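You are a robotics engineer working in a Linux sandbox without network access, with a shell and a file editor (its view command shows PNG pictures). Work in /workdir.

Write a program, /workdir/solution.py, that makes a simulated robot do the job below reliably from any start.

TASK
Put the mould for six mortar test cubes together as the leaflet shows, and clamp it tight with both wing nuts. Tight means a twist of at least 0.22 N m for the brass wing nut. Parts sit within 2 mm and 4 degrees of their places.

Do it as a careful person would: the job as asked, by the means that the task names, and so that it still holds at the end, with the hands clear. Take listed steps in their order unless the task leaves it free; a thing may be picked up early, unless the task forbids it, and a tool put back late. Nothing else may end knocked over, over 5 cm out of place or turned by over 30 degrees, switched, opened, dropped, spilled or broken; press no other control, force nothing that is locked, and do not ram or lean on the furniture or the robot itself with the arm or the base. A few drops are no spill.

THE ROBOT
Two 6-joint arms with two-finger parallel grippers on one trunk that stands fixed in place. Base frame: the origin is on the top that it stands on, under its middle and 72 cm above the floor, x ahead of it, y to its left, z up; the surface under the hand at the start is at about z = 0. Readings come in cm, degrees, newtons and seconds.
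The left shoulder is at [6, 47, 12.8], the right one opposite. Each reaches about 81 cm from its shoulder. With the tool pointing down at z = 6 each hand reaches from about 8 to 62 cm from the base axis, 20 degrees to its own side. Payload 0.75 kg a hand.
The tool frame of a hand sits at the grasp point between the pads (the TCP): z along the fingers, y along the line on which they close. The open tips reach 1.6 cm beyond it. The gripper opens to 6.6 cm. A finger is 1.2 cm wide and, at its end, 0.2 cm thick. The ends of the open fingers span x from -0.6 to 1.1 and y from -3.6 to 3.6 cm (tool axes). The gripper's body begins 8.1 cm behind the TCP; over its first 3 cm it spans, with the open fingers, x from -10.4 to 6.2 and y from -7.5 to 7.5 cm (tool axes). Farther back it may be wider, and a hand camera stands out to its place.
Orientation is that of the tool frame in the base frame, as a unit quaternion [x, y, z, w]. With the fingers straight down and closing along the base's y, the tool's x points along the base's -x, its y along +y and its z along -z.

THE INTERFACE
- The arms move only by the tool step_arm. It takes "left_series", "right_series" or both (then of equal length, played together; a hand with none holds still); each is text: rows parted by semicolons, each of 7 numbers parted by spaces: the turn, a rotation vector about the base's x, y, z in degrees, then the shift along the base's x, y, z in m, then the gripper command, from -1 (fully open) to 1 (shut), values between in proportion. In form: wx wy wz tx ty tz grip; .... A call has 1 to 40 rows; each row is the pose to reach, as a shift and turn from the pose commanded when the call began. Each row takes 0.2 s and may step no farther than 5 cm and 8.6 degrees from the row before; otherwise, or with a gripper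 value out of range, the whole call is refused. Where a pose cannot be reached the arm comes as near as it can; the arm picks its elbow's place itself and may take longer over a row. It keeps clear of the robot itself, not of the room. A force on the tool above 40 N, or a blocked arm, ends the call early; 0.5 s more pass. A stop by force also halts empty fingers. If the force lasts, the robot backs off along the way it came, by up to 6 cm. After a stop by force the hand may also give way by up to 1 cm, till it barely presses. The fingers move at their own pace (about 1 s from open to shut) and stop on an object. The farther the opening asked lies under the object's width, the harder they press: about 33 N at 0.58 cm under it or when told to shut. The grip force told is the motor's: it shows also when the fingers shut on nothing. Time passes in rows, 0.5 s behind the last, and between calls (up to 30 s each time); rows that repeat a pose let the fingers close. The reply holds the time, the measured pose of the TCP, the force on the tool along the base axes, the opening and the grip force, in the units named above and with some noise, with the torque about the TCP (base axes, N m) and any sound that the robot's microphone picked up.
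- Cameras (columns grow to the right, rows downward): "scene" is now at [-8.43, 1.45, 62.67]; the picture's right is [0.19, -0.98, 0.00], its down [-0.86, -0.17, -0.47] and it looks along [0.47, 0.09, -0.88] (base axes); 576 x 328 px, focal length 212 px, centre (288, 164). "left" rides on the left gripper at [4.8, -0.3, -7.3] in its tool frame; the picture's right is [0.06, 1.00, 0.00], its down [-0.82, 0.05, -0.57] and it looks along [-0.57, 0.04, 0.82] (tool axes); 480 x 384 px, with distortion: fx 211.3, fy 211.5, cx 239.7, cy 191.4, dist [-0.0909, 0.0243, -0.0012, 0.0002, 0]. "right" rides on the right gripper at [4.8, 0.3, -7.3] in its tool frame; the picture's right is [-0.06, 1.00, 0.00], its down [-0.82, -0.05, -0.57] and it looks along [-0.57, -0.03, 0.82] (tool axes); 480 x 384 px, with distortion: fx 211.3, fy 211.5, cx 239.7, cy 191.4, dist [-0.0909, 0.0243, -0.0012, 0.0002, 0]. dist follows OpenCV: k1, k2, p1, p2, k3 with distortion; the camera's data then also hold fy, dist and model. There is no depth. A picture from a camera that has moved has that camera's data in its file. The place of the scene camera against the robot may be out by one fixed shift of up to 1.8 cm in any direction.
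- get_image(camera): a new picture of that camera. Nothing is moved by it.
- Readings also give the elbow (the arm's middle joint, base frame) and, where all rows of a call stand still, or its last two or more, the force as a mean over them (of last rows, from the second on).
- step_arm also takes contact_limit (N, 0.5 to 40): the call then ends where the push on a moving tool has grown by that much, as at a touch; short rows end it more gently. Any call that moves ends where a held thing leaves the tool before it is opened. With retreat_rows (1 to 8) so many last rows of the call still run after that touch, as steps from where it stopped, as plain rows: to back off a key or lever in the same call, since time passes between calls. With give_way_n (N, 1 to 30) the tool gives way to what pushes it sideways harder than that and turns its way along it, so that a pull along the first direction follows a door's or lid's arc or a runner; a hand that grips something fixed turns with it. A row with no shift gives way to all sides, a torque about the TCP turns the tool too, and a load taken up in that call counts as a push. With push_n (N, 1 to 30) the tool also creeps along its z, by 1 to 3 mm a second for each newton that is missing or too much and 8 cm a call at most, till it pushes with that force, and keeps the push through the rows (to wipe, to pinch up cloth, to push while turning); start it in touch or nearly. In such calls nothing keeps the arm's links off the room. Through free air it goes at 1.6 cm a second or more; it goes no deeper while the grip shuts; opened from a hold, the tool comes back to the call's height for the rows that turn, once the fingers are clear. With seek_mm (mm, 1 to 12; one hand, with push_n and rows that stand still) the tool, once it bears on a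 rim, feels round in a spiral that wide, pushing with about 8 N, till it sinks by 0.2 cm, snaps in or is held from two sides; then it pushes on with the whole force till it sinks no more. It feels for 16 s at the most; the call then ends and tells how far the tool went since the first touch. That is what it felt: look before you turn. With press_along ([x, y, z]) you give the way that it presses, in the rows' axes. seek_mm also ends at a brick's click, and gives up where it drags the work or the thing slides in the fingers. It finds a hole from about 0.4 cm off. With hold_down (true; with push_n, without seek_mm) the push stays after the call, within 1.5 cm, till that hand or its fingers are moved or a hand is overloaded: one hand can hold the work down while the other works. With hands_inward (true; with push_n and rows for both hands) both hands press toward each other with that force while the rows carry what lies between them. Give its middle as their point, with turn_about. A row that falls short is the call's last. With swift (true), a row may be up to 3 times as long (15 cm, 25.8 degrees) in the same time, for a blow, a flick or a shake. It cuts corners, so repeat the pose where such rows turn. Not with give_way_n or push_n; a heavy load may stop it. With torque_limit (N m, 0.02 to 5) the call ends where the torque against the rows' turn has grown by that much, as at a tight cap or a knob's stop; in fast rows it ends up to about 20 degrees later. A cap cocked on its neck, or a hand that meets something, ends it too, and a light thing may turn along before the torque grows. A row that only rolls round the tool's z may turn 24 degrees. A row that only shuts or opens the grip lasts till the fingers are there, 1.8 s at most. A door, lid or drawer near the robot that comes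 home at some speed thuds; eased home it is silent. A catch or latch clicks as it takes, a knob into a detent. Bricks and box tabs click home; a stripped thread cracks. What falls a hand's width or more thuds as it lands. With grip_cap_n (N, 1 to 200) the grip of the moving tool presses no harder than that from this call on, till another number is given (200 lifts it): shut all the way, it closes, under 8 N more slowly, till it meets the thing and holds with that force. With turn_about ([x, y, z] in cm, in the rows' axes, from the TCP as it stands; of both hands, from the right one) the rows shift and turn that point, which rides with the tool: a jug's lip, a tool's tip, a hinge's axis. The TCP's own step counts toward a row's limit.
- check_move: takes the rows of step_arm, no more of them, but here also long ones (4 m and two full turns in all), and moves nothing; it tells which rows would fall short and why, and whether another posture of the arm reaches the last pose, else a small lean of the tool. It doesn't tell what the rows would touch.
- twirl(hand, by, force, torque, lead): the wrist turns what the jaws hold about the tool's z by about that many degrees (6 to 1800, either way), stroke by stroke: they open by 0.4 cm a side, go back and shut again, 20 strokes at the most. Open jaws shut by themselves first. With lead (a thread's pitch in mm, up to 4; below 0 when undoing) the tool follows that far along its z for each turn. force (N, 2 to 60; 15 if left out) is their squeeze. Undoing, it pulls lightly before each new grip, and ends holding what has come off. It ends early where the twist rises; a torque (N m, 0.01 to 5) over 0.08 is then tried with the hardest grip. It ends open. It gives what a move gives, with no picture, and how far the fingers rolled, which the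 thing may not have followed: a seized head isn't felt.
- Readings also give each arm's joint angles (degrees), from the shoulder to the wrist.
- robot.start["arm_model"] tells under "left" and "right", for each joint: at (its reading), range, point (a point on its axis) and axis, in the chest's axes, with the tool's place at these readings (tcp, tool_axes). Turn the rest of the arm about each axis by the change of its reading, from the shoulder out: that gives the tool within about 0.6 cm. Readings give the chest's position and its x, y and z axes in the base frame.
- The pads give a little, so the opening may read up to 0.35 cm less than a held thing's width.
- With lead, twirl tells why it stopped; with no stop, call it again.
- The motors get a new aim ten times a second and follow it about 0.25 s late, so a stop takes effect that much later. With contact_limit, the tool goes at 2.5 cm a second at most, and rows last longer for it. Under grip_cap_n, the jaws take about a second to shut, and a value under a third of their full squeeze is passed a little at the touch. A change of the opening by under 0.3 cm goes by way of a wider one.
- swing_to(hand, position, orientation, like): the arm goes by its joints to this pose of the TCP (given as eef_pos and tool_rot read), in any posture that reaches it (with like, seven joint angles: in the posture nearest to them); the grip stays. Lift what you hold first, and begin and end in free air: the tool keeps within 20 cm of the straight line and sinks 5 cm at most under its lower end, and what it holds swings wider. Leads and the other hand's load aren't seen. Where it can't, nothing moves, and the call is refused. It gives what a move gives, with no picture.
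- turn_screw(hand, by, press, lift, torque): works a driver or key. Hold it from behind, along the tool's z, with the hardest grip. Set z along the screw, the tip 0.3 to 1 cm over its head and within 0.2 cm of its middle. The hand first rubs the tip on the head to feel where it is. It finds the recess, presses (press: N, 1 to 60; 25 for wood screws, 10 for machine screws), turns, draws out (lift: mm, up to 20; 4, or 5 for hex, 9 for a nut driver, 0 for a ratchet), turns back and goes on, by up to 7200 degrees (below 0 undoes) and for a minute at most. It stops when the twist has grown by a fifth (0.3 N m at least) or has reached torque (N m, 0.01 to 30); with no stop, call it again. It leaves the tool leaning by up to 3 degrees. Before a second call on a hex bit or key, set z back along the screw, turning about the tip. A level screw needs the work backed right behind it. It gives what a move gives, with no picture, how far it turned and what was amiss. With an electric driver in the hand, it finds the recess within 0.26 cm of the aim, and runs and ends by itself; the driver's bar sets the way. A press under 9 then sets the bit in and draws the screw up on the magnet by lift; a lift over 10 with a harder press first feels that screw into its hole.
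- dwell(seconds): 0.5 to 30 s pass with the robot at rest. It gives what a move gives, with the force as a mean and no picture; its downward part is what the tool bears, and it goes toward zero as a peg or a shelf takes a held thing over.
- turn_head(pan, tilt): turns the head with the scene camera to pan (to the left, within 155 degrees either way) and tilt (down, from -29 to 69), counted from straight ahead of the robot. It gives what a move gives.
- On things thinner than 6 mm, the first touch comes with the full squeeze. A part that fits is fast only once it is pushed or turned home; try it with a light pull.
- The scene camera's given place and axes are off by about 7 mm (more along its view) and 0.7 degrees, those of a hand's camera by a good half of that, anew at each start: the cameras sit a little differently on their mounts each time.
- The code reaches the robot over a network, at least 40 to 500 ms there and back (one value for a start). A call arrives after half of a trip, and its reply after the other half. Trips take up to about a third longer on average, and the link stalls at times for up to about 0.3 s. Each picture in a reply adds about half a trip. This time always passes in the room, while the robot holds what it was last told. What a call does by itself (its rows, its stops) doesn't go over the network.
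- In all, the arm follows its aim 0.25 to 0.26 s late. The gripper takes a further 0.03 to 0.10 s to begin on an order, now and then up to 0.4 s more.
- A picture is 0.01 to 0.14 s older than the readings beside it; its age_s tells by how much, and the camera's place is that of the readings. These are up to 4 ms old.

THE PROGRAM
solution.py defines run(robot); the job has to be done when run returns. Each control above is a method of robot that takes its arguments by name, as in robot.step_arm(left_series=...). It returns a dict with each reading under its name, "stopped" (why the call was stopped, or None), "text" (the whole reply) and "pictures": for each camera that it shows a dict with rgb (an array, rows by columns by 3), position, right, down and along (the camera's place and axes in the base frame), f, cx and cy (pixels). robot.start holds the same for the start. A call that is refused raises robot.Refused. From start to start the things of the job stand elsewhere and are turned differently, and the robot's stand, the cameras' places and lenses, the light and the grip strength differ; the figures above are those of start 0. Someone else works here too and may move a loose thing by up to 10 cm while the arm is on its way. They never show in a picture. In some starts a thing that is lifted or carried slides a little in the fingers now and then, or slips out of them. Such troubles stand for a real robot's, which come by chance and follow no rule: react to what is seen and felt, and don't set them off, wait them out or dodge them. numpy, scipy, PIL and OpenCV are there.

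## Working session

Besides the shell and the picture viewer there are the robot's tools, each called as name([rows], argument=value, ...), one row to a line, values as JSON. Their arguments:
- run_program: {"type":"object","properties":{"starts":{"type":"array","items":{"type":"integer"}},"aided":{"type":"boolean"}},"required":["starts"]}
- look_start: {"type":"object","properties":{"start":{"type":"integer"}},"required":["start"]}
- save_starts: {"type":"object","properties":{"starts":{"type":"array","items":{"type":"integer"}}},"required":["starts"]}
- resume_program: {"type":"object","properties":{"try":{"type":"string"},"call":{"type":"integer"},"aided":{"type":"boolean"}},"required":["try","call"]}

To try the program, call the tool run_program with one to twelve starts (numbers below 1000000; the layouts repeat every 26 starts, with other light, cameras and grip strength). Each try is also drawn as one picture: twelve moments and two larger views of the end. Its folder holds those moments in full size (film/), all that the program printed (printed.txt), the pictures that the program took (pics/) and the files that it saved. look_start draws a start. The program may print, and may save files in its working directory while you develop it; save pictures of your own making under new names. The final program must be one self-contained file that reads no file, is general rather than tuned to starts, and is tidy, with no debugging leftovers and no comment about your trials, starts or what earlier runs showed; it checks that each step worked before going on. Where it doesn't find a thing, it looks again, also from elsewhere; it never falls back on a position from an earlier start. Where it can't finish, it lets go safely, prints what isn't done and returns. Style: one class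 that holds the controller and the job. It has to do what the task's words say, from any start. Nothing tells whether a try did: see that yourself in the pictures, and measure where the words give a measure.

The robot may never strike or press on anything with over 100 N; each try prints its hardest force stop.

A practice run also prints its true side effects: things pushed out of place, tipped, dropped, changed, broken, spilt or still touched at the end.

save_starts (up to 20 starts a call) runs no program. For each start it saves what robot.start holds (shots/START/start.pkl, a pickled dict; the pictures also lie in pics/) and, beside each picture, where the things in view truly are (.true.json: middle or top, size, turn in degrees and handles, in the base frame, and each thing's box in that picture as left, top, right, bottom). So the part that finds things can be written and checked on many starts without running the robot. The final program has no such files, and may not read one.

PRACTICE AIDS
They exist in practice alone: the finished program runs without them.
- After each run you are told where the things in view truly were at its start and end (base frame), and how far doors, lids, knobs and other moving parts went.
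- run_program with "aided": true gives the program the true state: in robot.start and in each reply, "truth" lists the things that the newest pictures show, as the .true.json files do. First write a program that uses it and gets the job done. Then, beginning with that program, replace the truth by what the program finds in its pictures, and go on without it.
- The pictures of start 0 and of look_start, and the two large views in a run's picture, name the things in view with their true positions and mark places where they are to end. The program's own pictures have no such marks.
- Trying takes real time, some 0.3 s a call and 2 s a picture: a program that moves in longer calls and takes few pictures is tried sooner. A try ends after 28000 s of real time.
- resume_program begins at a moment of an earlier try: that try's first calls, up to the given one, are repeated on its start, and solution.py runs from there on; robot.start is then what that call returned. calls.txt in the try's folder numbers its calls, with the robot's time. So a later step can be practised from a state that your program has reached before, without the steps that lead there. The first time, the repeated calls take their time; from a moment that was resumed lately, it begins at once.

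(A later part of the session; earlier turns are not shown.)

```bash
cd /workdir; cat src/p1_geometry.py
```

```text
"""Put the mould for six mortar cubes together and clamp it with both wing nuts.

Lengths are in cm and angles in radians unless a name says otherwise.  One Kalman filter holds the
poses of the parts, the errors of the joints and the mounts of the cameras; it is fed by fitting the
edges of the parts' models to the pictures.  A part's frame has its origin in the middle of its foot,
x across the mould, y along it and z up.
"""
from contextlib import suppress
from itertools import combinations, islice, product
from types import SimpleNamespace as Record

import cv2
import numpy as np
from scipy.spatial import ConvexHull, cKDTree
from scipy.spatial.transform import Rotation

DEG = np.pi / 180
X, Y, Z = np.eye(3)
SAME = np.eye(4)


# ---------------------------------------------------------------------------- poses

def unit(v):
    return v / np.maximum(np.linalg.norm(v, axis=-1, keepdims=True), 1e-9)


def frame(rotation, place=(0, 0, 0)):
    pose = np.eye(4)
    pose[:3, :3], pose[:3, 3] = rotation, place
    return pose


def turn(vector):
    return cv2.Rodrigues(np.asarray(vector, float))[0]


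def turn_vector(rotation):
    return Rotation.from_matrix(rotation).as_rotvec()


def spin(vector):
    return frame(turn(vector))


def level(x=0.0, y=0.0, z=0.0, yaw=0.0):
    return frame(turn(yaw * Z), (x, y, z))


def both_ways(x, y, z):
    return [level(x, y, z), level(x, y, z, np.pi)]


def about(point, vector):
    """A turn about an axis through a point."""
    return level(*point) @ spin(vector) @ level(*-point)


def nudge(step):
    return frame(turn(step[3:]), step[:3])


def inverse(pose):
    return frame(pose[:3, :3].T, -pose[:3, :3].T @ pose[:3, 3])


def apply(pose, points):
    return points @ pose[:3, :3].T + pose[:3, 3]


def gap(goal, pose):
    """Shift and turn, along the base axes, that take pose to goal."""
    return np.r_[goal[:3, 3] - pose[:3, 3], turn_vector(goal[:3, :3] @ pose[:3, :3].T)]


def adjoint(pose):
    """Takes a small step in the pose's own axes to a twist about the base origin."""
    result = np.zeros((6, 6))
    result[:3, :3] = result[3:, 3:] = pose[:3, :3]
    result[:3, 3:] = np.cross(pose[:3, 3], pose[:3, :3].T).T
    return result


def heading(pose):
    return np.arctan2(pose[1, 0] - pose[0, 1], pose[0, 0] + pose[1, 1])


def tilt_of(tool):
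    """How far a tool leans from pointing straight down, in degrees."""
    return np.arccos(np.clip(-tool[2, 2], -1, 1)) / DEG


def wrap(angle):
    return (angle + np.pi) % (2 * np.pi) - np.pi


def ramp(value, low, high):
    return np.clip((value - low) / (high - low), 0, 1)


DOWN = spin(np.pi * Y)
CUBE_TURNS = Rotation.create_group('O').as_matrix()


def hand_at(place, yaw, lean=0.0):
    """A tool pose: its camera looks towards yaw, and its fingers lean that way from straight down."""
    return level(*place, yaw) @ spin(-lean * Y) @ DOWN


# ---------------------------------------------------------------------------- shapes

EDGE, HOLE, ROD = range(3)


def edge(a, b, face, other_face, kind=EDGE, radius=0.0):
    """Rows of point, direction, both faces' normals, radius, kind and spacing along one edge."""
    a, b = np.asarray(a, float), np.asarray(b, float)
    length = np.linalg.norm(b - a)
    count = max(1, round(length / 0.2 - 0.8))
    return [np.r_[a + (b - a) * (k + 1) / (count + 1), unit(b - a), face, other_face, radius, kind, length / count]
            for k in range(count)]


def ring(centre, radius, kind=EDGE):
    rows = []
    for angle in np.arange(14) * np.pi / 7:
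        out = turn(angle * Z) @ X
        rows.append(np.r_[centre + radius * out, np.cross(Z, out), Z, -out if kind == HOLE else out,
                          0, kind, radius * np.pi / 7])
    return [rows]


def rod(x, y, low, high, radius, kind=ROD):
    return [edge((x, y, low), (x, y, high), Z, Z, kind, side * radius) for side in (1, -1)]


def prism(outline, low, high, axes=np.eye(3), foot=True):
    """Edges of an anticlockwise outline drawn out from low to high along the third of the axes."""
    corners = np.c_[outline, np.zeros(len(outline))]
    along = unit(np.roll(corners, -1, 0) - corners)
    convex = np.cross(along, np.roll(along, -1, 0))[:, 2] > 0
    corners, normals, up = corners @ axes, np.cross(along, Z) @ axes, axes[2]
    edges = []
    for i in range(len(corners)):
        j = (i + 1) % len(corners)
        edges.append(edge(corners[i] + high * up, corners[j] + high * up, up, normals[i]))
        if foot:
            edges.append(edge(corners[i] + low * up, corners[j] + low * up, -up, normals[i]))
            if convex[i]:
                edges.append(edge(corners[j] + low * up, corners[j] + high * up, normals[i], normals[j]))
    return edges


def rectangle(x, y):
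    return [(-x, -y), (x, -y), (x, y), (-x, y)]


def box(low, high):
    return np.array(list(product(*zip(low, high))), float)


def block(x, y, high, low=0.0, at=(0, 0)):
    return box((-x, -y, low), (x, y, high)) + (*at, 0)


def shape(colour, edges, solids, blocks=(), halo=-0.015):
    """Edges to fit, convex solids that take up room and hide what is behind them, and blocks to search for."""
    rows = np.array([np.r_[row, number] for number, rows in enumerate(edges) for row in rows]).reshape(-1, 16)
    hulls = [ConvexHull(corners) for corners in solids]
    planes = [np.unique(hull.equations.round(5), axis=0) for hull in hulls]
    most = max(len(p) for p in planes)
    cloud = [np.linspace(a, b, int(np.linalg.norm(b - a) / 0.4) + 2)
             for hull in hulls for facet in hull.simplices for a, b in combinations(hull.points[np.sort(facet)], 2)]
    corners = np.vstack(solids)
    return Record(colour=colour, point=rows[:, :3], along=rows[:, 3:6], face=rows[:, 6:9], other_face=rows[:, 9:12],
                  radius=rows[:, 12], kind=rows[:, 13], spacing=rows[:, 14], number=rows[:, 15], halo=halo,
                  planes=np.array([np.resize(p, (most, 4)) for p in planes]), cloud=np.unique(np.vstack(cloud), axis=0),
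                  corners=corners, low=corners.min(0), high=corners.max(0), middle=(corners.min(0) + corners.max(0)) / 2,
                  half=np.ptp(corners, axis=0) / 2, blocks=blocks)


PLATE_TOP, WALL_HEIGHT, STUD_TOP, PIN_TOP = 1.0, 5.0, 8.1, 2.6
STUD_Y, WALL_X, YOKE_FOOT = 10.8, 6.2, 5.2
GROOVES = (-8.4, -2.8, 2.8, 8.4)
RACK_PLACES = list(product((-4.3, 4.3), (-6.3, -2.1, 2.1, 6.3)))
RACK_FLOOR = 0.4
UPRIGHT = np.array([X, Z, -Y])


def plate_shape():
    edges = prism(rectangle(8.17, 13.47), 0, 0.96, foot=False)
    solids = [block(8.2, 13.5, 0.96)]
    for side in (1, -1):
        edges += rod(0, side * STUD_Y, 1.8, 7.8, 0.4)
        solids.append(block(0.3, 0.3, 8.0, at=(0, side * STUD_Y)))
        for x, y in ((0, 5.6), (WALL_X, STUD_Y), (-WALL_X, STUD_Y)):
            edges += rod(x, side * y, 1.2, 2.3, 0.245)
            solids.append(block(0.17, 0.17, PIN_TOP, at=(x, side * y)))
    return shape('grey', edges, solids, [block(8.2, 13.5, PLATE_TOP)])


def wall_shape(colour, half, hole, both_sides):
    """A wall whose grooves face +x, or both ways."""
    side = [(0.6, -half)]
    for y in GROOVES:
        side += [(0.6, y - 0.34), (0.3, y - 0.34), (0.3, y + 0.34), (0.6, y + 0.34)]
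    side.append((0.6, half))
    outline = side + ([(-x, -y) for x, y in side] if both_sides else [(-0.6, half), (-0.6, -half)])
    edges = prism(outline, 0, WALL_HEIGHT)
    for y in (hole, -hole):
        edges += ring(y * Y + WALL_HEIGHT * Z, 0.29, HOLE)
    solids = [box((-0.3 if both_sides else -0.6, -half, 0), (0.3, half, WALL_HEIGHT))]
    solids += [box((-0.6, side[i][1], 0), (0.6, side[i + 1][1], WALL_HEIGHT)) for i in range(0, 17, 4)]
    return shape(colour, edges, solids, [block(0.6, half, WALL_HEIGHT)])


def partition_shape():
    """A slab whose top and foot are chamfered all round."""
    chamfer, edges = 0.125, []
    corners = np.c_[rectangle(2.75, 0.3), np.zeros(4)]
    inner = corners - chamfer * np.sign(corners)
    for i, (out, last_out) in enumerate(((-X, Y), (-Y, -X), (X, -Y), (Y, X))):
        edges.append(edge(corners[i - 1] + chamfer * Z, corners[i - 1] + (5 - chamfer) * Z, out, last_out))
        for up, end in ((Z, 5 * Z), (-Z, 0 * Z)):
            edges.append(edge(inner[i - 1] + end, inner[i] + end, up, unit(up + out)))
            edges.append(edge(corners[i - 1] + end - chamfer * up, corners[i] + end - chamfer * up, out, unit(up + out)))
    solid = np.vstack([block(2.75, 0.3, 5 - chamfer, chamfer), block(2.75 - chamfer, 0.3 - chamfer, 5)])
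    return shape('shiny', edges, [solid], [block(2.75, 0.3, 5.0)])


def rack_shape():
    return shape('grey', [], [block(8, 8, 1.6)], [block(2.75, 0.3, 5.4, 1.6, at) for at in RACK_PLACES])


def yoke_shape():
    outline = [(-7.6, 0), (-6.9, 0), (-6.9, 0.8), (6.9, 0.8), (6.9, 0), (7.6, 0), (7.6, 1.8), (-7.6, 1.8)]
    solids = [block(7.6, 1.2, 1.8, 0.8)] + [block(0.35, 1.2, 1.8, at=(x, 0)) for x in (7.25, -7.25)]
    return shape('red', prism(outline, -1.2, 1.2, UPRIGHT) + ring(1.8 * Z, 0.47, HOLE), solids, solids[:1])


def nut_shape():
    wing = [(0.65, 0.4), (2.0, 1.25), (2.0, 2.03), (1.71, 2.28), (1.13, 2.28), (0.6, 1.13)]
    edges = ring(1.13 * Z, 0.8) + ring(1.13 * Z, 0.425, HOLE) + rod(0, 0, 0, 1.13, 0.8, EDGE)
    solids = [np.array([turn(k * np.pi / 5 * Z) @ (0.8, 0, z) for k in range(10) for z in (0, 1.13)])]
    for axes in (UPRIGHT, UPRIGHT * (-1, -1, 1)):
        edges += prism(wing, -0.2, 0.2, axes)
        solids.append(np.array([(*corner, side) for corner in wing for side in (0.2, -0.2)]) @ axes)
    blocks = [block(0.7, 0.7, 1.13)] + [block(0.55, 0.25, 2.2, 0.9, (x, 0)) for x in (1.45, -1.45)]
    return shape('brass', edges, solids, blocks)


def finger_shape(side):
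    """One finger in the tool's axes, with its pad at y = 0."""
    mirror = np.array([1, side, 1])
    outlines = [((-0.195, 0.018, 1.35), (-2.139, 0.559, -4.0), (-1, -1, 0)),
                ((-0.15, -0.007, 1.518), (0.70, -0.008, 1.622), (0, 0, 1)),
                ((0.94, 0.323, 1.3), (1.792, 2.207, -3.0), (0.5, 1, 0))]
    edges = [edge(a * mirror, b * mirror, unit(out * mirror), -unit(out * mirror)) for a, b, out in outlines]
    blade = [(-0.2, 0, 1.52), (-0.2, 0.2, 1.52), (0.75, 0, 1.62), (0.75, 0.2, 1.62), (0.95, 0, 1.3), (0.95, 0.32, 1.3),
             (-3.25, 0.85, -7), (-3.05, 2.25, -7), (1.8, 2.25, -2.95), (2.05, 0.35, -3.5), (1.9, 2.85, -7)]
    knuckle = [(1.7, 2.2, -2.9), (2.1, 0.35, -3.6), (3.1, 0.6, -4.9), (3.2, 2.0, -4.7), (1.9, 3.3, -4.7),
               (3.3, 3.1, -5.6), (3.2, 0.7, -6.6), (-1.9, 4.9, -7.5), (2.9, 3.9, -7), (-1.9, 0.9, -7.5)]
    return shape('black', edges, [np.array(blade) * mirror, np.array(knuckle) * mirror], halo=0.14)


SHAPES = {'plate': plate_shape(), 'rack': rack_shape(), 'partition': partition_shape(), 'yoke': yoke_shape(),
          'nut': nut_shape(), 'middle wall': wall_shape('green', 9.5, 5.6, True),
          'outer wall': wall_shape('blue', 12.0, STUD_Y, False)}
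FINGERS = {side: finger_shape(side) for side in (1, -1)}
GRIPPER = shape('black', [], [box((-3.5, -7.5, -22), (6.2, 7.5, -8.1)), box((-10.4, -2.5, -20), (0, 2.5, -8.1)),
                              box((3.5, -2.2, -8.1), (6.2, 2.2, -7))])
TRUNK = shape('black', [], [block(4, 4, 30), block(6, 6, 13, at=(6, 47)), block(6, 6, 13, at=(6, -47))])


def hand_bodies(tool, opening):
    return [(FINGERS[side], tool @ level(y=side * opening / 2)) for side in (1, -1)] + [(GRIPPER, tool)]


def cloud_of(bodies):
    return np.vstack([apply(pose, body.cloud) for body, pose in bodies])


def room(bodies, others):
    """About the least distance, up to 1.5, between two sets of shapes at their poses."""
    least = 1.5
    for solid, points in ((bodies, cloud_of(others)), (others, cloud_of(bodies))):
        for body, pose in solid:
            local = apply(inverse(pose), points)
            local = local[(np.abs(local - body.middle) < body.half + least).all(1)]
            heights = np.tensordot(local, body.planes[..., :3], (1, 2)) + body.planes[..., 3]
            least = heights.max(-1).min(initial=least)
    return least


# ---------------------------------------------------------------------------- pictures

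def camera_frame(data):
    axes = np.array([data['right'], data['down'], data['along']]).T
    return frame(Rotation.from_matrix(axes).as_matrix(), data['position'])


def project(lens, points):
    """Pixels of points given in the camera's axes."""
    depth = np.maximum(points[..., 2], 0.3)
    x, y = points[..., 0] / depth, points[..., 1] / depth
    k1, k2, p1, p2 = lens.distortion[:4]
    r2 = np.minimum(x * x + y * y, 4)
    scale = 1 + k1 * r2 + k2 * r2 * r2
    return np.stack([lens.fx * (x * scale + 2 * p1 * x * y + p2 * (r2 + 2 * x * x)) + lens.cx,
                     lens.fy * (y * scale + 2 * p2 * x * y + p1 * (r2 + 2 * y * y)) + lens.cy], -1)


def ground(lens, camera, pixels, height):
    """Where the rays of pixels meet a level plane."""
    matrix = np.array([[lens.fx, 0, lens.cx], [0, lens.fy, lens.cy], [0, 0, 1]])
    flat = cv2.undistortPoints(np.asarray(pixels, float).reshape(-1, 1, 2), matrix, lens.distortion)[:, 0]
    rays = np.c_[flat, np.ones(len(flat))] @ camera[:3, :3].T
    return camera[:3, 3] + rays * ((height - camera[2, 3]) / np.minimum(rays[:, 2], -1e-3))[:, None]


def sample(image, pixels, method=cv2.INTER_LINEAR):
    pixels = pixels.astype(np.float32)
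    return cv2.remap(image, pixels[..., 0], pixels[..., 1], method, borderMode=cv2.BORDER_REPLICATE)


def hidden(body, eye, points):
    """Which points a shape hides from the eye, all in the shape's frame."""
    with np.errstate(all='ignore'):
        near, far = (body.low - 0.2 - eye) / (points - eye), (body.high + 0.2 - eye) / (points - eye)
        result = np.minimum(near, far).max(1).clip(0) < np.maximum(near, far).min(1).clip(None, 1)
        normals, offsets = body.planes[..., :3], body.planes[..., 3] - body.halo
        start, end = normals @ eye + offsets, np.tensordot(points[result], normals, (1, 2)) + offsets
        crossing = start / (start - end)
    enters = np.where(start > 0, np.where(end < 0, crossing, 2), 0).max(-1)
    leaves = np.where((start <= 0) & (end > 0), crossing, 1).min(-1)
    result[result] = (enters < leaves).any(-1)
    return result


def chroma(rgb):
    logs = np.log(np.maximum(rgb, 0) + 12.0)
    return logs[..., ::2] - logs[..., 1:2]


def likeness(colour, rgb, table):
    """From 0 to 1: how well pixels have a named colour, judged against the table's chroma."""
    if colour == 'black':
        return ramp(rgb.max(-1), 95, 65)
    red, blue = np.moveaxis(chroma(rgb) - table, -1, 0)
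    if colour == 'blue':
        return ramp(blue - red, 0.48, 0.7) * ramp(blue, 0.15, 0.3)
    if colour == 'green':
        return ramp(-red - blue, 0.12, 0.35) * ramp(-red, 0.12, 0.25)
    if colour == 'red':
        return ramp(red + 0.5 * blue, 0.22, 0.45) * ramp(red, 0.2, 0.35)
    if colour == 'shiny':
        return ramp(np.abs(blue - red - 0.15), 0.55, 0.4) * ramp(red + blue, -0.35, -0.2) * ramp(rgb.max(-1), 35, 60)
    if colour == 'bright':
        return likeness('grey', rgb, table) * ramp(rgb.max(-1) / np.median(rgb[rgb.max(-1) > 70].max(-1)), 0.6, 0.85)
    if colour == 'brass':
        return ramp(-blue, 0.1, 0.28) * ramp(red, -0.2, -0.08) * ramp(red, 0.6, 0.45)
    return ramp(blue - red, 0.05, 0.17) * ramp(blue - red, 0.7, 0.5) * ramp(blue, -0.02, 0.05)


def contrast(view, blocks, rotations, origins):
    """For each pose: by how much the view's mask is stronger inside the blocks' outline than outside."""
    points, inner, outer, faces = [], [], [], []
    for corners in blocks:
        middle, half = corners.mean(0), np.ptp(corners, axis=0) / 2
        for i, j, k in ((0, 1, 2), (0, 2, 1), (1, 2, 0)):
            count = int(np.ceil(half[k] / 1.3))
            for a, b, step in product((1, -1), (1, -1), (np.arange(count) + 0.5) * 2 / count - 1):
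                pair = np.array([a * np.eye(3)[i], b * np.eye(3)[j]])
                points.append(middle + (pair.sum(0) + step * np.eye(3)[k]) * half)
                inner.append(points[-1] - pair.sum(0) * np.minimum(half * 0.9, 0.6))
                outer.append(points[-1] + pair.sum(0) * min(0.8, 0.4 + half[:2].min() / 2))
                faces.append(pair * half[k] / count)
    eyes = np.einsum('nji,nj->ni', rotations, view.camera[:3, 3] - origins)
    facing = np.einsum('mfi,nmi->nmf', faces, eyes[:, None] - points)
    weight = (facing[..., 0] * facing[..., 1] < 0) * np.abs(faces).sum((1, 2))
    turned = np.swapaxes(view.camera[:3, :3].T @ rotations, 1, 2)
    offset = ((origins - view.camera[:3, 3]) @ view.camera[:3, :3])[:, None]
    inside, outside = (sample(view.mask, project(view.lens, np.array(p) @ turned + offset)) for p in (inner, outer))
    return ((inside - 0.7 * outside) * weight).sum(1) / (weight.sum(1) + 1e-9)


def distinct(scores, features, apart, count=14):
    """Indices of the best scores whose features lie apart."""
    best, left = [], np.argsort(-scores)
    while len(left) and len(best) < count:
        best.append(left[0])
        left = left[np.linalg.norm(features[left] - features[left[0]], axis=1) > apart]
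    return best


def edge_peaks(picture, marks, reach):
    """Offsets in pixels along each mark's normal, and how much like the expected edge each one looks."""
    steps = np.arange(-reach - 2, reach + 2.1, 0.5)
    lines = marks.pixel[:, None] + steps[:, None] * marks.normal[:, None]
    sideways = marks.normal[:, None, ::-1] * (1, -1)
    colours = sum(sample(picture.image, lines + k * sideways, cv2.INTER_CUBIC) for k in (-1, 0, 1)) / 3
    change = colours[:, 4:-2] - colours[:, 2:-4]
    light = change.mean(2)
    size = np.sqrt(light ** 2 + 6 * change.var(2))
    before, here, after = size[:, :-2], size[:, 1:-1], size[:, 2:]
    peak = (here > before) & (here >= after)
    offsets = steps[4:-4] + peak * 0.25 * (before - after) / np.minimum(before - 2 * here + after, -1e-6)
    strength = (here / (colours[:, 4:-4].mean(2) + 25)) ** 2
    scores = peak * strength / (strength + 0.07 ** 2)
    scores[(marks.kind[:, None] != EDGE) & (light[:, 1:-1] > 0)] *= 0.05
    for colour in set(marks.colour):
        rows = marks.colour == colour
        match = likeness(colour, colours[rows], picture.table)
        scores[rows] *= 0.05 + 0.95 * np.maximum(match[:, :-8], match[:, 2:-6])
    return offsets, scores


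def best_guess(spread, scores, reach, random):
    """The standard normal vector z for which the pixel offsets spread @ z meet most edges."""
    values, vectors = np.linalg.eigh(spread.T @ spread / len(spread))
    values, vectors = values[-6:], vectors[:, -6:]
    spread = spread @ vectors
    mean, covariance = np.zeros(6), np.diag(1 / (1 / 1.7 + values / (0.6 * reach) ** 2))
    rows = np.arange(len(spread)) * (scores.shape[1] + 2)
    for blur in np.geomspace(max(1.2, reach / 7), 1.0, 7):
        field = cv2.GaussianBlur(scores.astype(np.float32), (8 * int(2 * blur) + 1, 1), 2 * blur) * 5 * blur
        field = np.log(np.pad(field.clip(0, 1), ((0, 0), (1, 1)), constant_values=0.1) + 0.3).ravel()
        tries = random.multivariate_normal(mean, covariance, 1200)
        columns = np.clip((tries @ spread.T + reach) * 2 + 1.5, 0, scores.shape[1] + 1).astype(int)
        merit = field[rows + columns].sum(1) * min(0.5, 60 / len(rows)) - 0.5 * (tries ** 2).sum(1)
        best = tries[np.argsort(-merit)[:50]]
        mean, covariance = best[:12].mean(0), np.cov(best.T) * 1.4
    return vectors @ mean


def nearest_edges(offsets, scores, expected, width):
    """For each mark the offset of the edge near the expected one, and the trust in it from 0 to 1."""
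    weights = scores * np.exp(-0.5 * ((offsets - expected[:, None]) / width) ** 2)
    total = weights.sum(1) + 1e-9
    return (weights * offsets).sum(1) / total, total / (total + 0.1)


def condition(mean, covariance, rows, values, weights):
    """A Gaussian's mean and covariance given rows @ state = values, each with the weight 1 / variance."""
    weighted = rows.T * weights
    covariance = np.linalg.solve(np.eye(len(mean)) + covariance @ (weighted @ rows), covariance)
    covariance = (covariance + covariance.T) / 2
    return mean + covariance @ (weighted @ (values - rows @ mean)), covariance


# ---------------------------------------------------------------------------- arms

JOINTS = [0, 1, 3, 4, 5, 6]
DEAD_BAND = np.array([0.15, 1.1, 0.32, 0.11, 0.19, 0.17]) * DEG
WRIST_LENGTH, WRIST_REACH = 19.97, 57.0


def forward(arm, joints):
    """The tool's pose at these joint angles, and each joint's twist about the base origin."""
    pose, points, axes = SAME, [], []
    for point, axis, angle in zip(arm.points, arm.axes, joints - arm.home):
        points.append(apply(pose, point))
        axes.append(pose[:3, :3] @ axis)
        rotation = turn(axis * angle)
        pose = pose @ frame(rotation, point - rotation @ point)
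    return pose @ arm.home_tool, np.c_[np.cross(points, axes), axes].T


def tool_jacobian(pose, twists):
    return np.vstack([twists[:3] + np.cross(twists[3:].T, pose[:3, 3]).T, twists[3:]])


def backward(arm, goal, joints):
    """Joint angles, found from the given ones, that bring the tool as near to goal as it can come."""
    scale = np.repeat([1.0, 20.0], 3)
    for _ in range(25):
        pose, twists = forward(arm, joints)
        jacobian = tool_jacobian(pose, twists) * scale[:, None]
        step = np.linalg.solve(jacobian.T @ jacobian + 0.3 * np.eye(6), jacobian.T @ (gap(goal, pose) * scale))
        joints = joints + step / max(1.0, np.abs(step).max() / 0.4)
        if np.abs(step).max() < 2e-4:
            break
    return joints


def wrist_from_shoulder(arm, pose):
    return pose[:3, 3] - WRIST_LENGTH * pose[:3, 2] - arm.shoulder


def bearing(arm, pose):
    """The way in which the arm points when the tool has this pose."""
    return np.arctan2(*wrist_from_shoulder(arm, pose)[1::-1])


def hand_angles(arm, pose):
    """The tool's yaw, counted within half a turn of the arm's bearing, and its tilt vector."""
    upright = pose @ DOWN
    yaw = bearing(arm, pose) + wrap(heading(upright) - bearing(arm, pose))
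    return yaw, turn_vector(turn(-yaw * Z) @ upright[:3, :3])


def within_limits(arm, pose):
    """Whether the arm's usual posture gives this tool pose, clear of the joints' ends and of a straight wrist."""
    swing = bearing(arm, pose) - bearing(arm, arm.home_tool)
    twist = hand_angles(arm, pose)[0] - hand_angles(arm, arm.home_tool)[0] - swing
    joints = backward(arm, pose, arm.home + np.r_[swing, 0, 0, 0, 0, twist] * np.sign(arm.axes[:, 2]))
    return (np.abs(gap(pose, forward(arm, joints)[0])).max() < 0.05 and joints[4] > 18 * DEG and abs(joints[3]) < 2.0
            and (np.abs(joints - arm.limits.mean(1)) < np.ptp(arm.limits, axis=1) / 2 - 7 * DEG).all())


def line(arm, start, goal, pace):
    """Tool poses for the rows of a straight move that starts and ends gently."""
    (yaw, tilt), (last_yaw, last_tilt) = hand_angles(arm, start), hand_angles(arm, goal)
    shift = goal[:3, 3] - start[:3, 3]
    turning = np.hypot(last_yaw - yaw, np.linalg.norm(last_tilt - tilt))
    count = int(np.ceil(max(np.linalg.norm(shift) / pace, turning / (6.5 * DEG), 0.5)))
    speeds = np.r_[0.3, 0.7, np.ones(count - 1), 0.65, 0.35, 0.12] if count > 1 else np.array([0.7, 0.3])
    return [level(*start[:3, 3] + part * shift, yaw + part * (last_yaw - yaw))
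            @ spin(tilt + part * (last_tilt - tilt)) @ DOWN for part in np.cumsum(speeds) / speeds.sum()]
```

```bash
cd /workdir; cat src/p2_core.py
```

```text
# ---------------------------------------------------------------------------- the job

WOBBLE = np.repeat([0.08, 0.2 * DEG], 3)
ON_TABLE = np.array([1.2, 1.2, 0.01, 0.001, 0.001, 5 * DEG])
IN_RACK = np.array([0.05, 0.05, 0.02, 0.8 * DEG, 0.2 * DEG, 0.8 * DEG])
IN_HAND = np.array([0.1, 0.06, 0.1, 1.5 * DEG, 2 * DEG, 1.2 * DEG])
SEATED = np.array([0.04, 0.04, 0.02, 0.3 * DEG, 0.3 * DEG, 0.3 * DEG])
PAD = np.array([0.3, 0, 1.1])
WALL = Record(pad=PAD, yaw=-90 * DEG, height=3.1, width=1.2, opening=2.8, leans=range(-30, 31, 5), enter=1.6, over=8.5,
              release=-0.2, tamp=0.0)
HANDLING = {'middle wall': WALL, 'outer wall': WALL,
            'partition': Record(pad=PAD, yaw=-90 * DEG, height=3.85, width=5.5, opening=6.6, leans=range(0, 46, 3), enter=5.0,
                                over=7.8, release=2.0, tamp=3.0),
            'yoke': Record(pad=PAD, yaw=0, height=1.35, width=2.4, opening=4.0, leans=range(0, 31, 5), enter=2.1, over=3.6,
                           release=0.2, tamp=1.4),
            'nut': Record(pad=0.45 * Z, yaw=-90 * DEG, height=1.7, width=4.0, opening=5.6,
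                          leans=range(0, 31, 5), enter=1.3, over=3.0)}
NUT_FOOT, STROKE_END, TIGHT_NM = 7.0, 100 * DEG, 0.6
ON_STUD = np.array([0.02, 0.02, 0.1, 0.3 * DEG, 0.3 * DEG, 6 * DEG])
STOCK = {'plate': 1, 'rack': 1, 'middle wall': 1, 'outer wall': 2, 'yoke': 2, 'nut': 2}


class MouldJob:
    """The controller of both arms, what it believes about the room, and the steps of the job."""

    def __init__(self, robot):
        self.robot = robot
        self.random = np.random.default_rng(0)
        self.state, self.covariance = np.zeros(0), np.zeros((0, 0))
        self.scene_error = self.more_state(np.repeat([0.8, 0.6 * DEG], 3))
        self.arms = {name: self.new_arm(name, side) for name, side in (('left', 1), ('right', -1))}
        self.left, self.right = self.arms.values()
        self.things = []
        self.table_chroma = {}
        self.read(robot.start)

    # ------------------------------------------------------------------------ belief

    def more_state(self, spread):
        span = slice(len(self.state), len(self.state) + len(spread))
        self.state, self.covariance = np.pad(self.state, (0, len(spread))), np.pad(self.covariance, (0, len(spread)))
        self.covariance[span, span] = np.diag(np.square(spread))
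        return span

    def new_arm(self, name, side):
        start = self.robot.start
        model, chest = start['arm_model'][name], np.array(start['chest position']) * Z
        tool = frame(Rotation.from_quat(start[name + '_tool_rot']).as_matrix(), start[name + '_eef_pos'])
        return Record(name=name, side=side, home=np.radians(model['at'])[JOINTS],
                      limits=np.radians(model['range'])[JOINTS], points=np.array(model['point'])[JOINTS] + chest,
                      axes=unit(np.array(model['axis'])[JOINTS]), shoulder=model['point'][1] + chest,
                      home_tool=frame(Rotation.from_matrix(np.transpose(model['tool_axes'])).as_matrix(),
                                      model['tcp'] + chest),
                      mount=inverse(tool) @ camera_frame(start['pictures'][name]),
                      offsets=self.more_state(np.array([1.8, 1.2, 1.2, 3.5, 2.2, 1.8]) * DEG),
                      mount_error=self.more_state([0.3, 0.3, 0.5] + [0.4 * DEG] * 3), wobble=self.more_state(WOBBLE),
                      band=DEAD_BAND, sag=-1.1 * DEG * np.eye(6)[1], aim=None, grip=-1.0, seen_from=tool, load=None)

    def read(self, reply):
        """Take in a reply; the joint angles are sharpened with the tool's pose, which is read more finely."""
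        self.reply = reply
        for name, arm in self.arms.items():
            joints = np.radians(reply[name + '_joint angles'])[JOINTS]
            told = frame(Rotation.from_quat(reply[name + '_tool_rot']).as_matrix(), reply[name + '_eef_pos'])
            pose, twists = forward(arm, joints)
            weights = np.repeat([0.012, 0.05 * DEG], 3) ** -2.0
            arm.joints = joints + condition(np.zeros(6), np.eye(6) * (0.035 * DEG) ** 2, tool_jacobian(pose, twists),
                                            gap(told, pose), weights)[0]
            arm.opening = reply[name + '_opening']

    def linked(self, pose, jacobian, span):
        """Follow a frame by the small step that a span of the state holds."""
        pose, jacobian = pose @ nudge(self.state[span]), jacobian.copy()
        jacobian[:, span] += adjoint(pose)
        return pose, jacobian

    def locate(self, item):
        """The true pose of a tool or a thing, and its twist for each entry of the state."""
        jacobian = np.zeros((6, len(self.state)))
        if item is None:
            return SAME, jacobian
        if hasattr(item, 'joints'):
            pose, jacobian[:, item.offsets] = forward(item, item.joints + self.state[item.offsets])
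            return self.linked(pose, jacobian, item.wobble)
        pose, jacobian = self.locate(item.parent)
        pose, jacobian = self.linked(pose @ item.pivot, jacobian, item.span)
        return pose @ item.rest, jacobian

    def pose(self, item):
        return self.locate(item)[0]

    def locate_camera(self, picture):
        if picture.arm is None:
            return self.linked(picture.told, np.zeros((6, len(self.state))), picture.error)
        pose, jacobian = self.locate(picture.arm)
        return self.linked(pose @ picture.arm.mount, jacobian, picture.arm.mount_error)

    def new_thing(self, kind, parent, pose, spread):
        thing = Record(number=len(self.things), kind=kind, shape=SHAPES[kind], span=self.more_state(np.zeros(6)))
        self.things.append(thing)
        self.put(thing, parent, pose, spread)
        return thing

    def put(self, thing, parent, pose, spread, pivot=None):
        """Believe afresh that a thing has this pose on its parent, unsure by spread about the pivot."""
        pivot = pose if pivot is None else pivot
        thing.parent, thing.pivot, thing.rest, thing.lost = parent, pivot, inverse(pivot) @ pose, False
        self.state[thing.span] = self.covariance[thing.span] = self.covariance[:, thing.span] = 0
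        self.doubt(thing.span, spread)

    def doubt(self, span, spread):
        self.covariance[span, span] += np.diag(np.square(spread))

    def all_of(self, kind):
        return [thing for thing in self.things if thing.kind == kind]

    # ------------------------------------------------------------------------ seeing

    def snap(self, arm=None):
        """A new picture from an arm's camera, or from the scene camera."""
        name = arm.name if arm else 'scene'
        data = self.robot.get_image(camera=name)['pictures'][name]
        lens = Record(fx=data['f'], fy=data.get('fy', data['f']), cx=data['cx'], cy=data['cy'],
                      distortion=np.array(data.get('dist', np.zeros(5)), float))
        picture = Record(arm=arm, lens=lens, told=camera_frame(data), error=self.scene_error, subject=None,
                         image=cv2.GaussianBlur(data['rgb'].astype(np.float32), (0, 0), 0.6))
        if arm:
            arm.joints = backward(arm, picture.told @ inverse(arm.mount), arm.joints)
        for each in self.arms.values():
            self.age_wobble(each)
        height, width = picture.image.shape[:2]
        pixels = np.mgrid[4:width:8, 4:height:8].reshape(2, -1).T
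        colours = picture.image[pixels[:, 1], pixels[:, 0]]
        red, blue = chroma(colours).T
        wood = self.on_bench(ground(lens, picture.told, pixels, 0)) & (colours.max(1) > 70)
        wood &= (-0.5 < blue) & (blue < -0.06) & (-0.06 < red) & (red < 0.32)
        if wood.sum() > 40:
            self.table_chroma[name] = np.median(chroma(colours[wood]), 0)
        picture.table = self.table_chroma.get(name, np.array([0.1, -0.18]))
        picture.hands = [part for each in self.arms.values() if each is not arm for part in self.hand(each)]
        return picture

    def age_wobble(self, arm):
        """The part of a hand's error that the joint offsets leave over fades as the hand moves on."""
        tool = forward(arm, arm.joints)[0]
        kept = np.exp(-np.linalg.norm(gap(tool, arm.seen_from) * np.repeat([1, 15], 3)) / 20 - 0.005)
        arm.seen_from = tool
        self.state[arm.wobble] *= kept
        self.covariance[arm.wobble] *= kept
        self.covariance[:, arm.wobble] *= kept
        self.doubt(arm.wobble, WOBBLE * np.sqrt(1 - kept ** 2))

    @staticmethod
    def on_bench(points):
        return (points[..., 0] > -3) & (points[..., 0] < 60) & (np.abs(points[..., 1]) < 62)

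    def hand(self, arm):
        tool, jacobian = self.locate(arm)
        return [(body, pose, jacobian) for body, pose in hand_bodies(tool, arm.opening)]

    def marks(self, picture, with_fingers=False):
        """Points on the edges that the picture should show, and how each moves with the state."""
        camera, camera_jacobian = self.locate_camera(picture)
        things = [thing for thing in self.things if not thing.lost]
        bodies = [(thing.shape, *self.locate(thing)) for thing in things]
        fingers = self.hand(picture.arm)[:2] if picture.arm else []
        blockers = bodies + fingers + picture.hands
        subjects = [(thing.number, body) for thing, body in zip(things, bodies)
                    if picture.subject in (None, thing.number, self.family(thing.number))]
        size, columns = np.array(picture.image.shape[1::-1]), []
        for owner, (body, pose, jacobian) in subjects + [(-1, finger) for finger in fingers if with_fingers]:
            view = inverse(camera) @ pose
            eye = inverse(view)[:3, 3]
            points = body.point + body.radius[:, None] * unit(np.cross(body.along, eye - body.point))
            rays, seen = unit(eye - points), apply(view, points)
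            facing = np.c_[(body.face * rays).sum(1), (body.other_face * rays).sum(1)]
            pixels = project(picture.lens, seen)
            tangents = (project(picture.lens, apply(view, points + 0.01 * body.along)) - pixels) * 100
            wanted = np.arange(len(points)) * 0.618 % 1 < np.linalg.norm(tangents, axis=1) * body.spacing / 4
            wanted &= (body.radius != 0) | (facing.max(1, initial=0) > 0.05) | (owner < 0)
            i = np.flatnonzero(wanted & (seen[:, 2] > 2) & ((pixels > 4) & (pixels < size - 5)).all(1))
            outline = (body.radius[i] != 0) | (facing[i].min(1, initial=0) < 0)
            outward = np.where((outline & (body.kind[i] != HOLE))[:, None], body.face[i], 0) + body.other_face[i]
            outward = np.where(body.radius[i, None] != 0, points[i] - body.point[i], outward)
            outward = body.face[i] if owner < 0 else outward
            slopes = np.stack([project(picture.lens, apply(view, points[i] + 0.001 * axis)) - pixels[i]
                               for axis in np.eye(3)], -1) * 1000
            normals = unit(tangents[i, ::-1] * (1, -1))
            gradients = np.einsum('np,npi->ni', normals, slopes)
            signs = np.sign((gradients * outward).sum(1, keepdims=True) + 1e-12)
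            gradients, points = signs * gradients @ pose[:3, :3].T, apply(pose, points[i])
            columns.append((np.full(len(i), owner), body.number[i] + 1000 * len(columns), body.kind[i],
                            np.full(len(i), body.colour), outline, points, seen[i, 2], pixels[i], normals * signs,
                            np.c_[gradients, np.cross(points, gradients)] @ (jacobian - camera_jacobian)))
        names = 'owner', 'edge', 'kind', 'colour', 'outline', 'point', 'depth', 'pixel', 'normal', 'rows'
        marks = Record(**{name: np.concatenate(column) for name, column in zip(names, zip(*columns))})
        keep = np.ones(len(marks.owner), bool)
        for body, pose, _ in blockers:
            i, local = np.flatnonzero(keep & (marks.owner >= 0)), inverse(pose)
            keep[i] = ~hidden(body, apply(local, camera[:3, 3]), apply(local, marks.point[i]))
        i = np.flatnonzero(keep)
        a, b = i[cKDTree(marks.pixel[i]).query_pairs(5, output_type='ndarray')].T
        apart = np.abs(((marks.pixel[a] - marks.pixel[b]) * marks.normal[a]).sum(1))
        clash = (marks.edge[a] != marks.edge[b]) & (np.abs((marks.normal[a] * marks.normal[b]).sum(1)) > 0.95)
        clash &= (apart > 0.25) & (apart < 2.8)
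        crowded = np.isin(np.arange(len(keep)), np.r_[a[clash], b[clash]])
        keep &= ~crowded | marks.outline
        _, which, counts = np.unique(marks.edge * keep, return_inverse=True, return_counts=True)
        noise = np.where(crowded, 1.0, 0.25) + (0.015 * picture.lens.fx / marks.depth) ** 2
        marks.weight = 1 / noise / np.maximum(1, counts[which] / 4)
        return Record(**{name: column[keep] for name, column in vars(marks).items()})

    def family(self, owner):
        """The number of the thing that carries this one, or its own."""
        parent = self.things[owner].parent if owner >= 0 else None
        return getattr(parent, 'number', owner)

    def lock_on(self, picture, marks, reach):
        """Move the state to where the marks meet edges, one rigid group after the other."""
        offsets, scores = edge_peaks(picture, marks, reach)
        offsets = offsets + (marks.rows @ self.state)[:, None]
        families = np.array([self.family(owner) for owner in range(len(self.things))] + [-1])[marks.owner]
        groups = sorted((families == f for f in set(families)), key=lambda group: -group.sum())
        groups += [(marks.owner == owner) for owner in set(marks.owner) if self.family(owner) != owner]
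        mean, covariance = self.state, self.covariance
        for group in groups:
            i = np.flatnonzero(group)
            i = i[::1 + len(i) // 400]
            if len(i) < 8:
                continue
            rows, guess = marks.rows[i], mean
            root = np.linalg.cholesky(covariance + 1e-11 * np.eye(len(mean)))
            spread = rows @ root
            if (spread ** 2).sum(1).mean() > 0.8:
                columns = np.arange(scores.shape[1]) + np.rint(2 * rows @ (mean - self.state))[:, None].astype(int)
                shifted = np.take_along_axis(scores[i], columns.clip(0, scores.shape[1] - 1), 1)
                shifted[(columns < 0) | (columns >= scores.shape[1])] = 0
                guess = mean + root @ best_guess(spread, shifted, reach, self.random)
            for width in (2.0, 1.4, 1.0):
                values, trust = nearest_edges(offsets[i], scores[i], rows @ guess, width)
                guess, narrower = condition(mean, covariance, rows, values, trust * marks.weight[i] / width ** 2 / 2)
            if trust.mean() > 0.42:
                mean, covariance = guess, narrower
        self.state = mean

    def match(self, picture, start, with_fingers):
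        """The belief that a picture leads to from a first guess, and how well each thing's edges are then met."""
        mean, covariance, self.state = self.state, self.covariance, start
        result = Record(state=mean, covariance=covariance, merit=-np.inf, spread=0,
                        shown=np.zeros(len(self.things) + 1), support=np.zeros(len(self.things) + 1))
        marks = self.marks(picture, with_fingers)
        if len(marks.owner) >= 8:
            result.spread = np.percentile(np.sqrt(((marks.rows @ covariance) * marks.rows).sum(1)), 98)
        if result.spread > 0.9:
            self.lock_on(picture, marks, int(np.clip(3.5 * result.spread + 3, 6, 45)))
        for widths in ((2.0, 1.5, 1.2), (1.2, 1.0, 0.8), (0.8, 0.7)):
            marks = self.marks(picture, with_fingers)
            if len(marks.owner) < 8:
                break
            offsets, scores = edge_peaks(picture, marks, 4)
            offsets = offsets + (marks.rows @ self.state)[:, None]
            slots, counts = marks.owner % len(result.shown), np.where(marks.outline, 1, 0.4)
            result.shown = np.bincount(slots, minlength=len(result.shown))
            for width in widths:
                values, trust = nearest_edges(offsets, scores, marks.rows @ self.state, width)
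                result.support = (np.bincount(slots, trust * counts, len(result.shown))
                                  / np.bincount(slots, counts, len(result.shown)).clip(1))
                accepted = ((result.support > 0.4) & (result.shown >= 8))[slots]
                self.state, result.covariance = condition(mean, covariance, marks.rows, values,
                                                          trust * marks.weight * accepted)
            result.state, result.merit = self.state, ((trust - 0.45) * counts).sum()
        self.state = mean
        return result

    def fit(self, picture, thing=None, with_fingers=False):
        """Update the belief from a picture; other first guesses are tried while the given thing shows badly."""
        best = self.match(picture, self.state, with_fingers)
        for _ in range(12 if thing and best.spread > 1.5 else 0):
            if best.support[thing.number] > 0.72:
                break
            start = self.random.multivariate_normal(self.state, self.covariance, check_valid='ignore')
            best = max(best, self.match(picture, start, with_fingers), key=lambda result: result.merit)
        self.state, self.covariance, self.seen = best.state, best.covariance, best

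    def look(self, arm, thing=None, with_fingers=False):
        picture = self.snap(arm)
        self.fit(picture, thing, with_fingers)
        return picture

    def keep(self, picture, thing):
        """Make a hand camera's picture usable for one thing after the hand has moved on."""
        picture.told, picture.error = self.locate_camera(picture)[0], self.more_state(WOBBLE)
        picture.hands, picture.arm, picture.subject = picture.hands + self.hand(picture.arm)[:2], None, thing.number
        return picture

    def choose(self, pictures, thing, parent, poses, spread):
        """Believe that the thing has that one of the poses which fits the pictures best."""
        state, covariance, outcomes = self.state, self.covariance, []
        for pose in poses:
            self.state, self.covariance, seen = state.copy(), covariance.copy(), []
            self.put(thing, parent, pose, spread, pivot=level(*apply(pose, thing.shape.middle)))
            for picture in pictures:
                self.fit(picture)
                seen.append(self.seen)
            shown = sum(each.shown for each in seen)
            support = sum(each.support * each.shown for each in seen) / shown.clip(1)
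            outcomes.append(((shown * (support - 0.45))[thing.number], self.state, self.covariance, thing.pivot,
                             thing.rest, Record(shown=shown, support=support)))
        self.note('choose', thing.kind, np.array([outcome[0] for outcome in outcomes]).round().astype(int))
        _, self.state, self.covariance, thing.pivot, thing.rest, self.seen = max(outcomes, key=lambda each: each[0])

    def met(self, thing):
        """Whether the last picture showed the thing where it is believed to be."""
        return self.seen.shown[thing.number] >= 12 and self.seen.support[thing.number] > 0.53

    def view_for(self, picture, kind):
        """A picture's camera, and a mask of what has the colour of a kind of thing and is not yet explained."""
        camera, colour = self.locate_camera(picture)[0], SHAPES[kind].colour
        mask = likeness('bright' if colour == 'shiny' else colour, picture.image, picture.table).astype(np.float32)
        solid = (mask > 0.5).astype(np.uint8)
        if kind == 'rack':
            brush = np.ones((round(3.3 * picture.lens.fx / max(camera[2, 3], 10)) | 1,) * 2, np.uint8)
            solid[cv2.dilate(cv2.morphologyEx(solid, cv2.MORPH_OPEN, brush), brush) > 0] = 0
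        if kind == 'nut':
            _, blobs, sizes, centres = cv2.connectedComponentsWithStats(solid)
            depths = apply(inverse(camera), ground(picture.lens, camera, np.nan_to_num(centres), 1))[:, 2]
            solid[(sizes[:, cv2.CC_STAT_AREA] * (depths / picture.lens.fx) ** 2 > 16)[blobs]] = 0
        for thing in self.all_of(kind):
            points = apply(inverse(camera) @ self.pose(thing), thing.shape.cloud)
            points = points[points[:, 2] > 0.5 * np.linalg.norm(points, axis=1)]
            if len(points) and not thing.lost:
                outline = cv2.convexHull(project(picture.lens, points).round().astype(np.int32))
                for image in (mask, solid):
                    cv2.polylines(cv2.fillConvexPoly(image, outline, 0), [outline], True, 0, 2)
        return Record(lens=picture.lens, camera=camera, pixels=np.argwhere(solid)[:, ::-1],
                      mask=cv2.GaussianBlur(np.pad(mask[1:-1, 1:-1], 1), (0, 0), 0.7))

    def seeds(self, views, height, near):
        """Points that the masks cover: at a height for one view, at any height for several."""
        seeds = [np.zeros((0, 3))]
        for view in views:
            heights = height if len(views) == 1 else self.random.uniform(0.2, 7.5, 30000)
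            if len(view.pixels):
                seeds.append(ground(view.lens, view.camera, self.random.choice(view.pixels, 30000), heights))
        seeds = self.random.permutation(np.vstack(seeds))
        seeds = seeds[self.on_bench(seeds) & (near is None or np.hypot(*(seeds[:, :2] - near[:2]).T) < 18)][:30000]
        if len(views) > 1 and len(seeds):
            cover = sum(sample(view.mask, project(view.lens, apply(inverse(view.camera), seeds))[None])[0]
                        for view in views)
            seeds = seeds[np.argsort(-cover.round(), kind='stable')]
        return seeds[:5000]

    def search(self, pictures, kind, near=None, tumbled=False):
        """Likely poses of a kind of thing, best first, each with its score; one picture finds it only on the table."""
        body, views = SHAPES[kind], [self.view_for(picture, kind) for picture in pictures]
        middles, aloft = np.mean(body.blocks, 1), tumbled and len(views) > 1
        seeds = self.seeds(views, body.half.min() if tumbled else middles[:, 2].mean(), near)
        if not len(seeds):
            return []
        rests = CUBE_TURNS[np.abs(CUBE_TURNS[:, 2]) @ body.half < 3] if tumbled else np.eye(3)[None]
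        rotations = Rotation.from_rotvec(self.random.uniform(-np.pi, np.pi, (len(seeds), 1)) * Z).as_matrix()
        rotations = rotations @ self.random.choice(rests, len(seeds))
        centres = seeds + (rotations @ (body.middle - self.random.choice(middles, len(seeds)))[..., None])[..., 0]
        levers = np.sqrt((body.half ** 2).sum() - body.half ** 2)
        steps = (1.5, 1.0, 0.6, 0.4, 0.25, 0.15)
        for step in (*np.repeat(steps, 1 + aloft), 0):
            lowest = (rotations[:, 2] @ (body.corners - body.middle).T).min(1)
            centres[:, 2] = np.maximum(centres[:, 2] * aloft, -lowest)
            origins = centres - rotations @ body.middle
            scores = np.mean([contrast(view, body.blocks, rotations, origins) for view in views], 0)
            extents = (rotations * body.half @ np.swapaxes(rotations, 1, 2)).reshape(-1, 9)
            best = distinct(scores * self.on_bench(centres), np.c_[centres, extents * aloft],
                            np.median(body.half) / 2 if aloft else 2.2)
            found = [(scores[i], frame(rotations[i], origins[i])) for i in best]
            jitter = self.random.normal(size=(100 * len(best), 6)) * step
            jitter[:len(best)] = 0
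            centres, rotations = np.tile(centres[best], (100, 1)) + jitter[:, :3], np.tile(rotations[best], (100, 1, 1))
            turns = jitter[:, 3:] / levers if aloft else jitter[:, 5:] * rotations[:, 2] * 1.5 / body.half.max()
            rotations = rotations @ Rotation.from_rotvec(turns).as_matrix()
        return found
```

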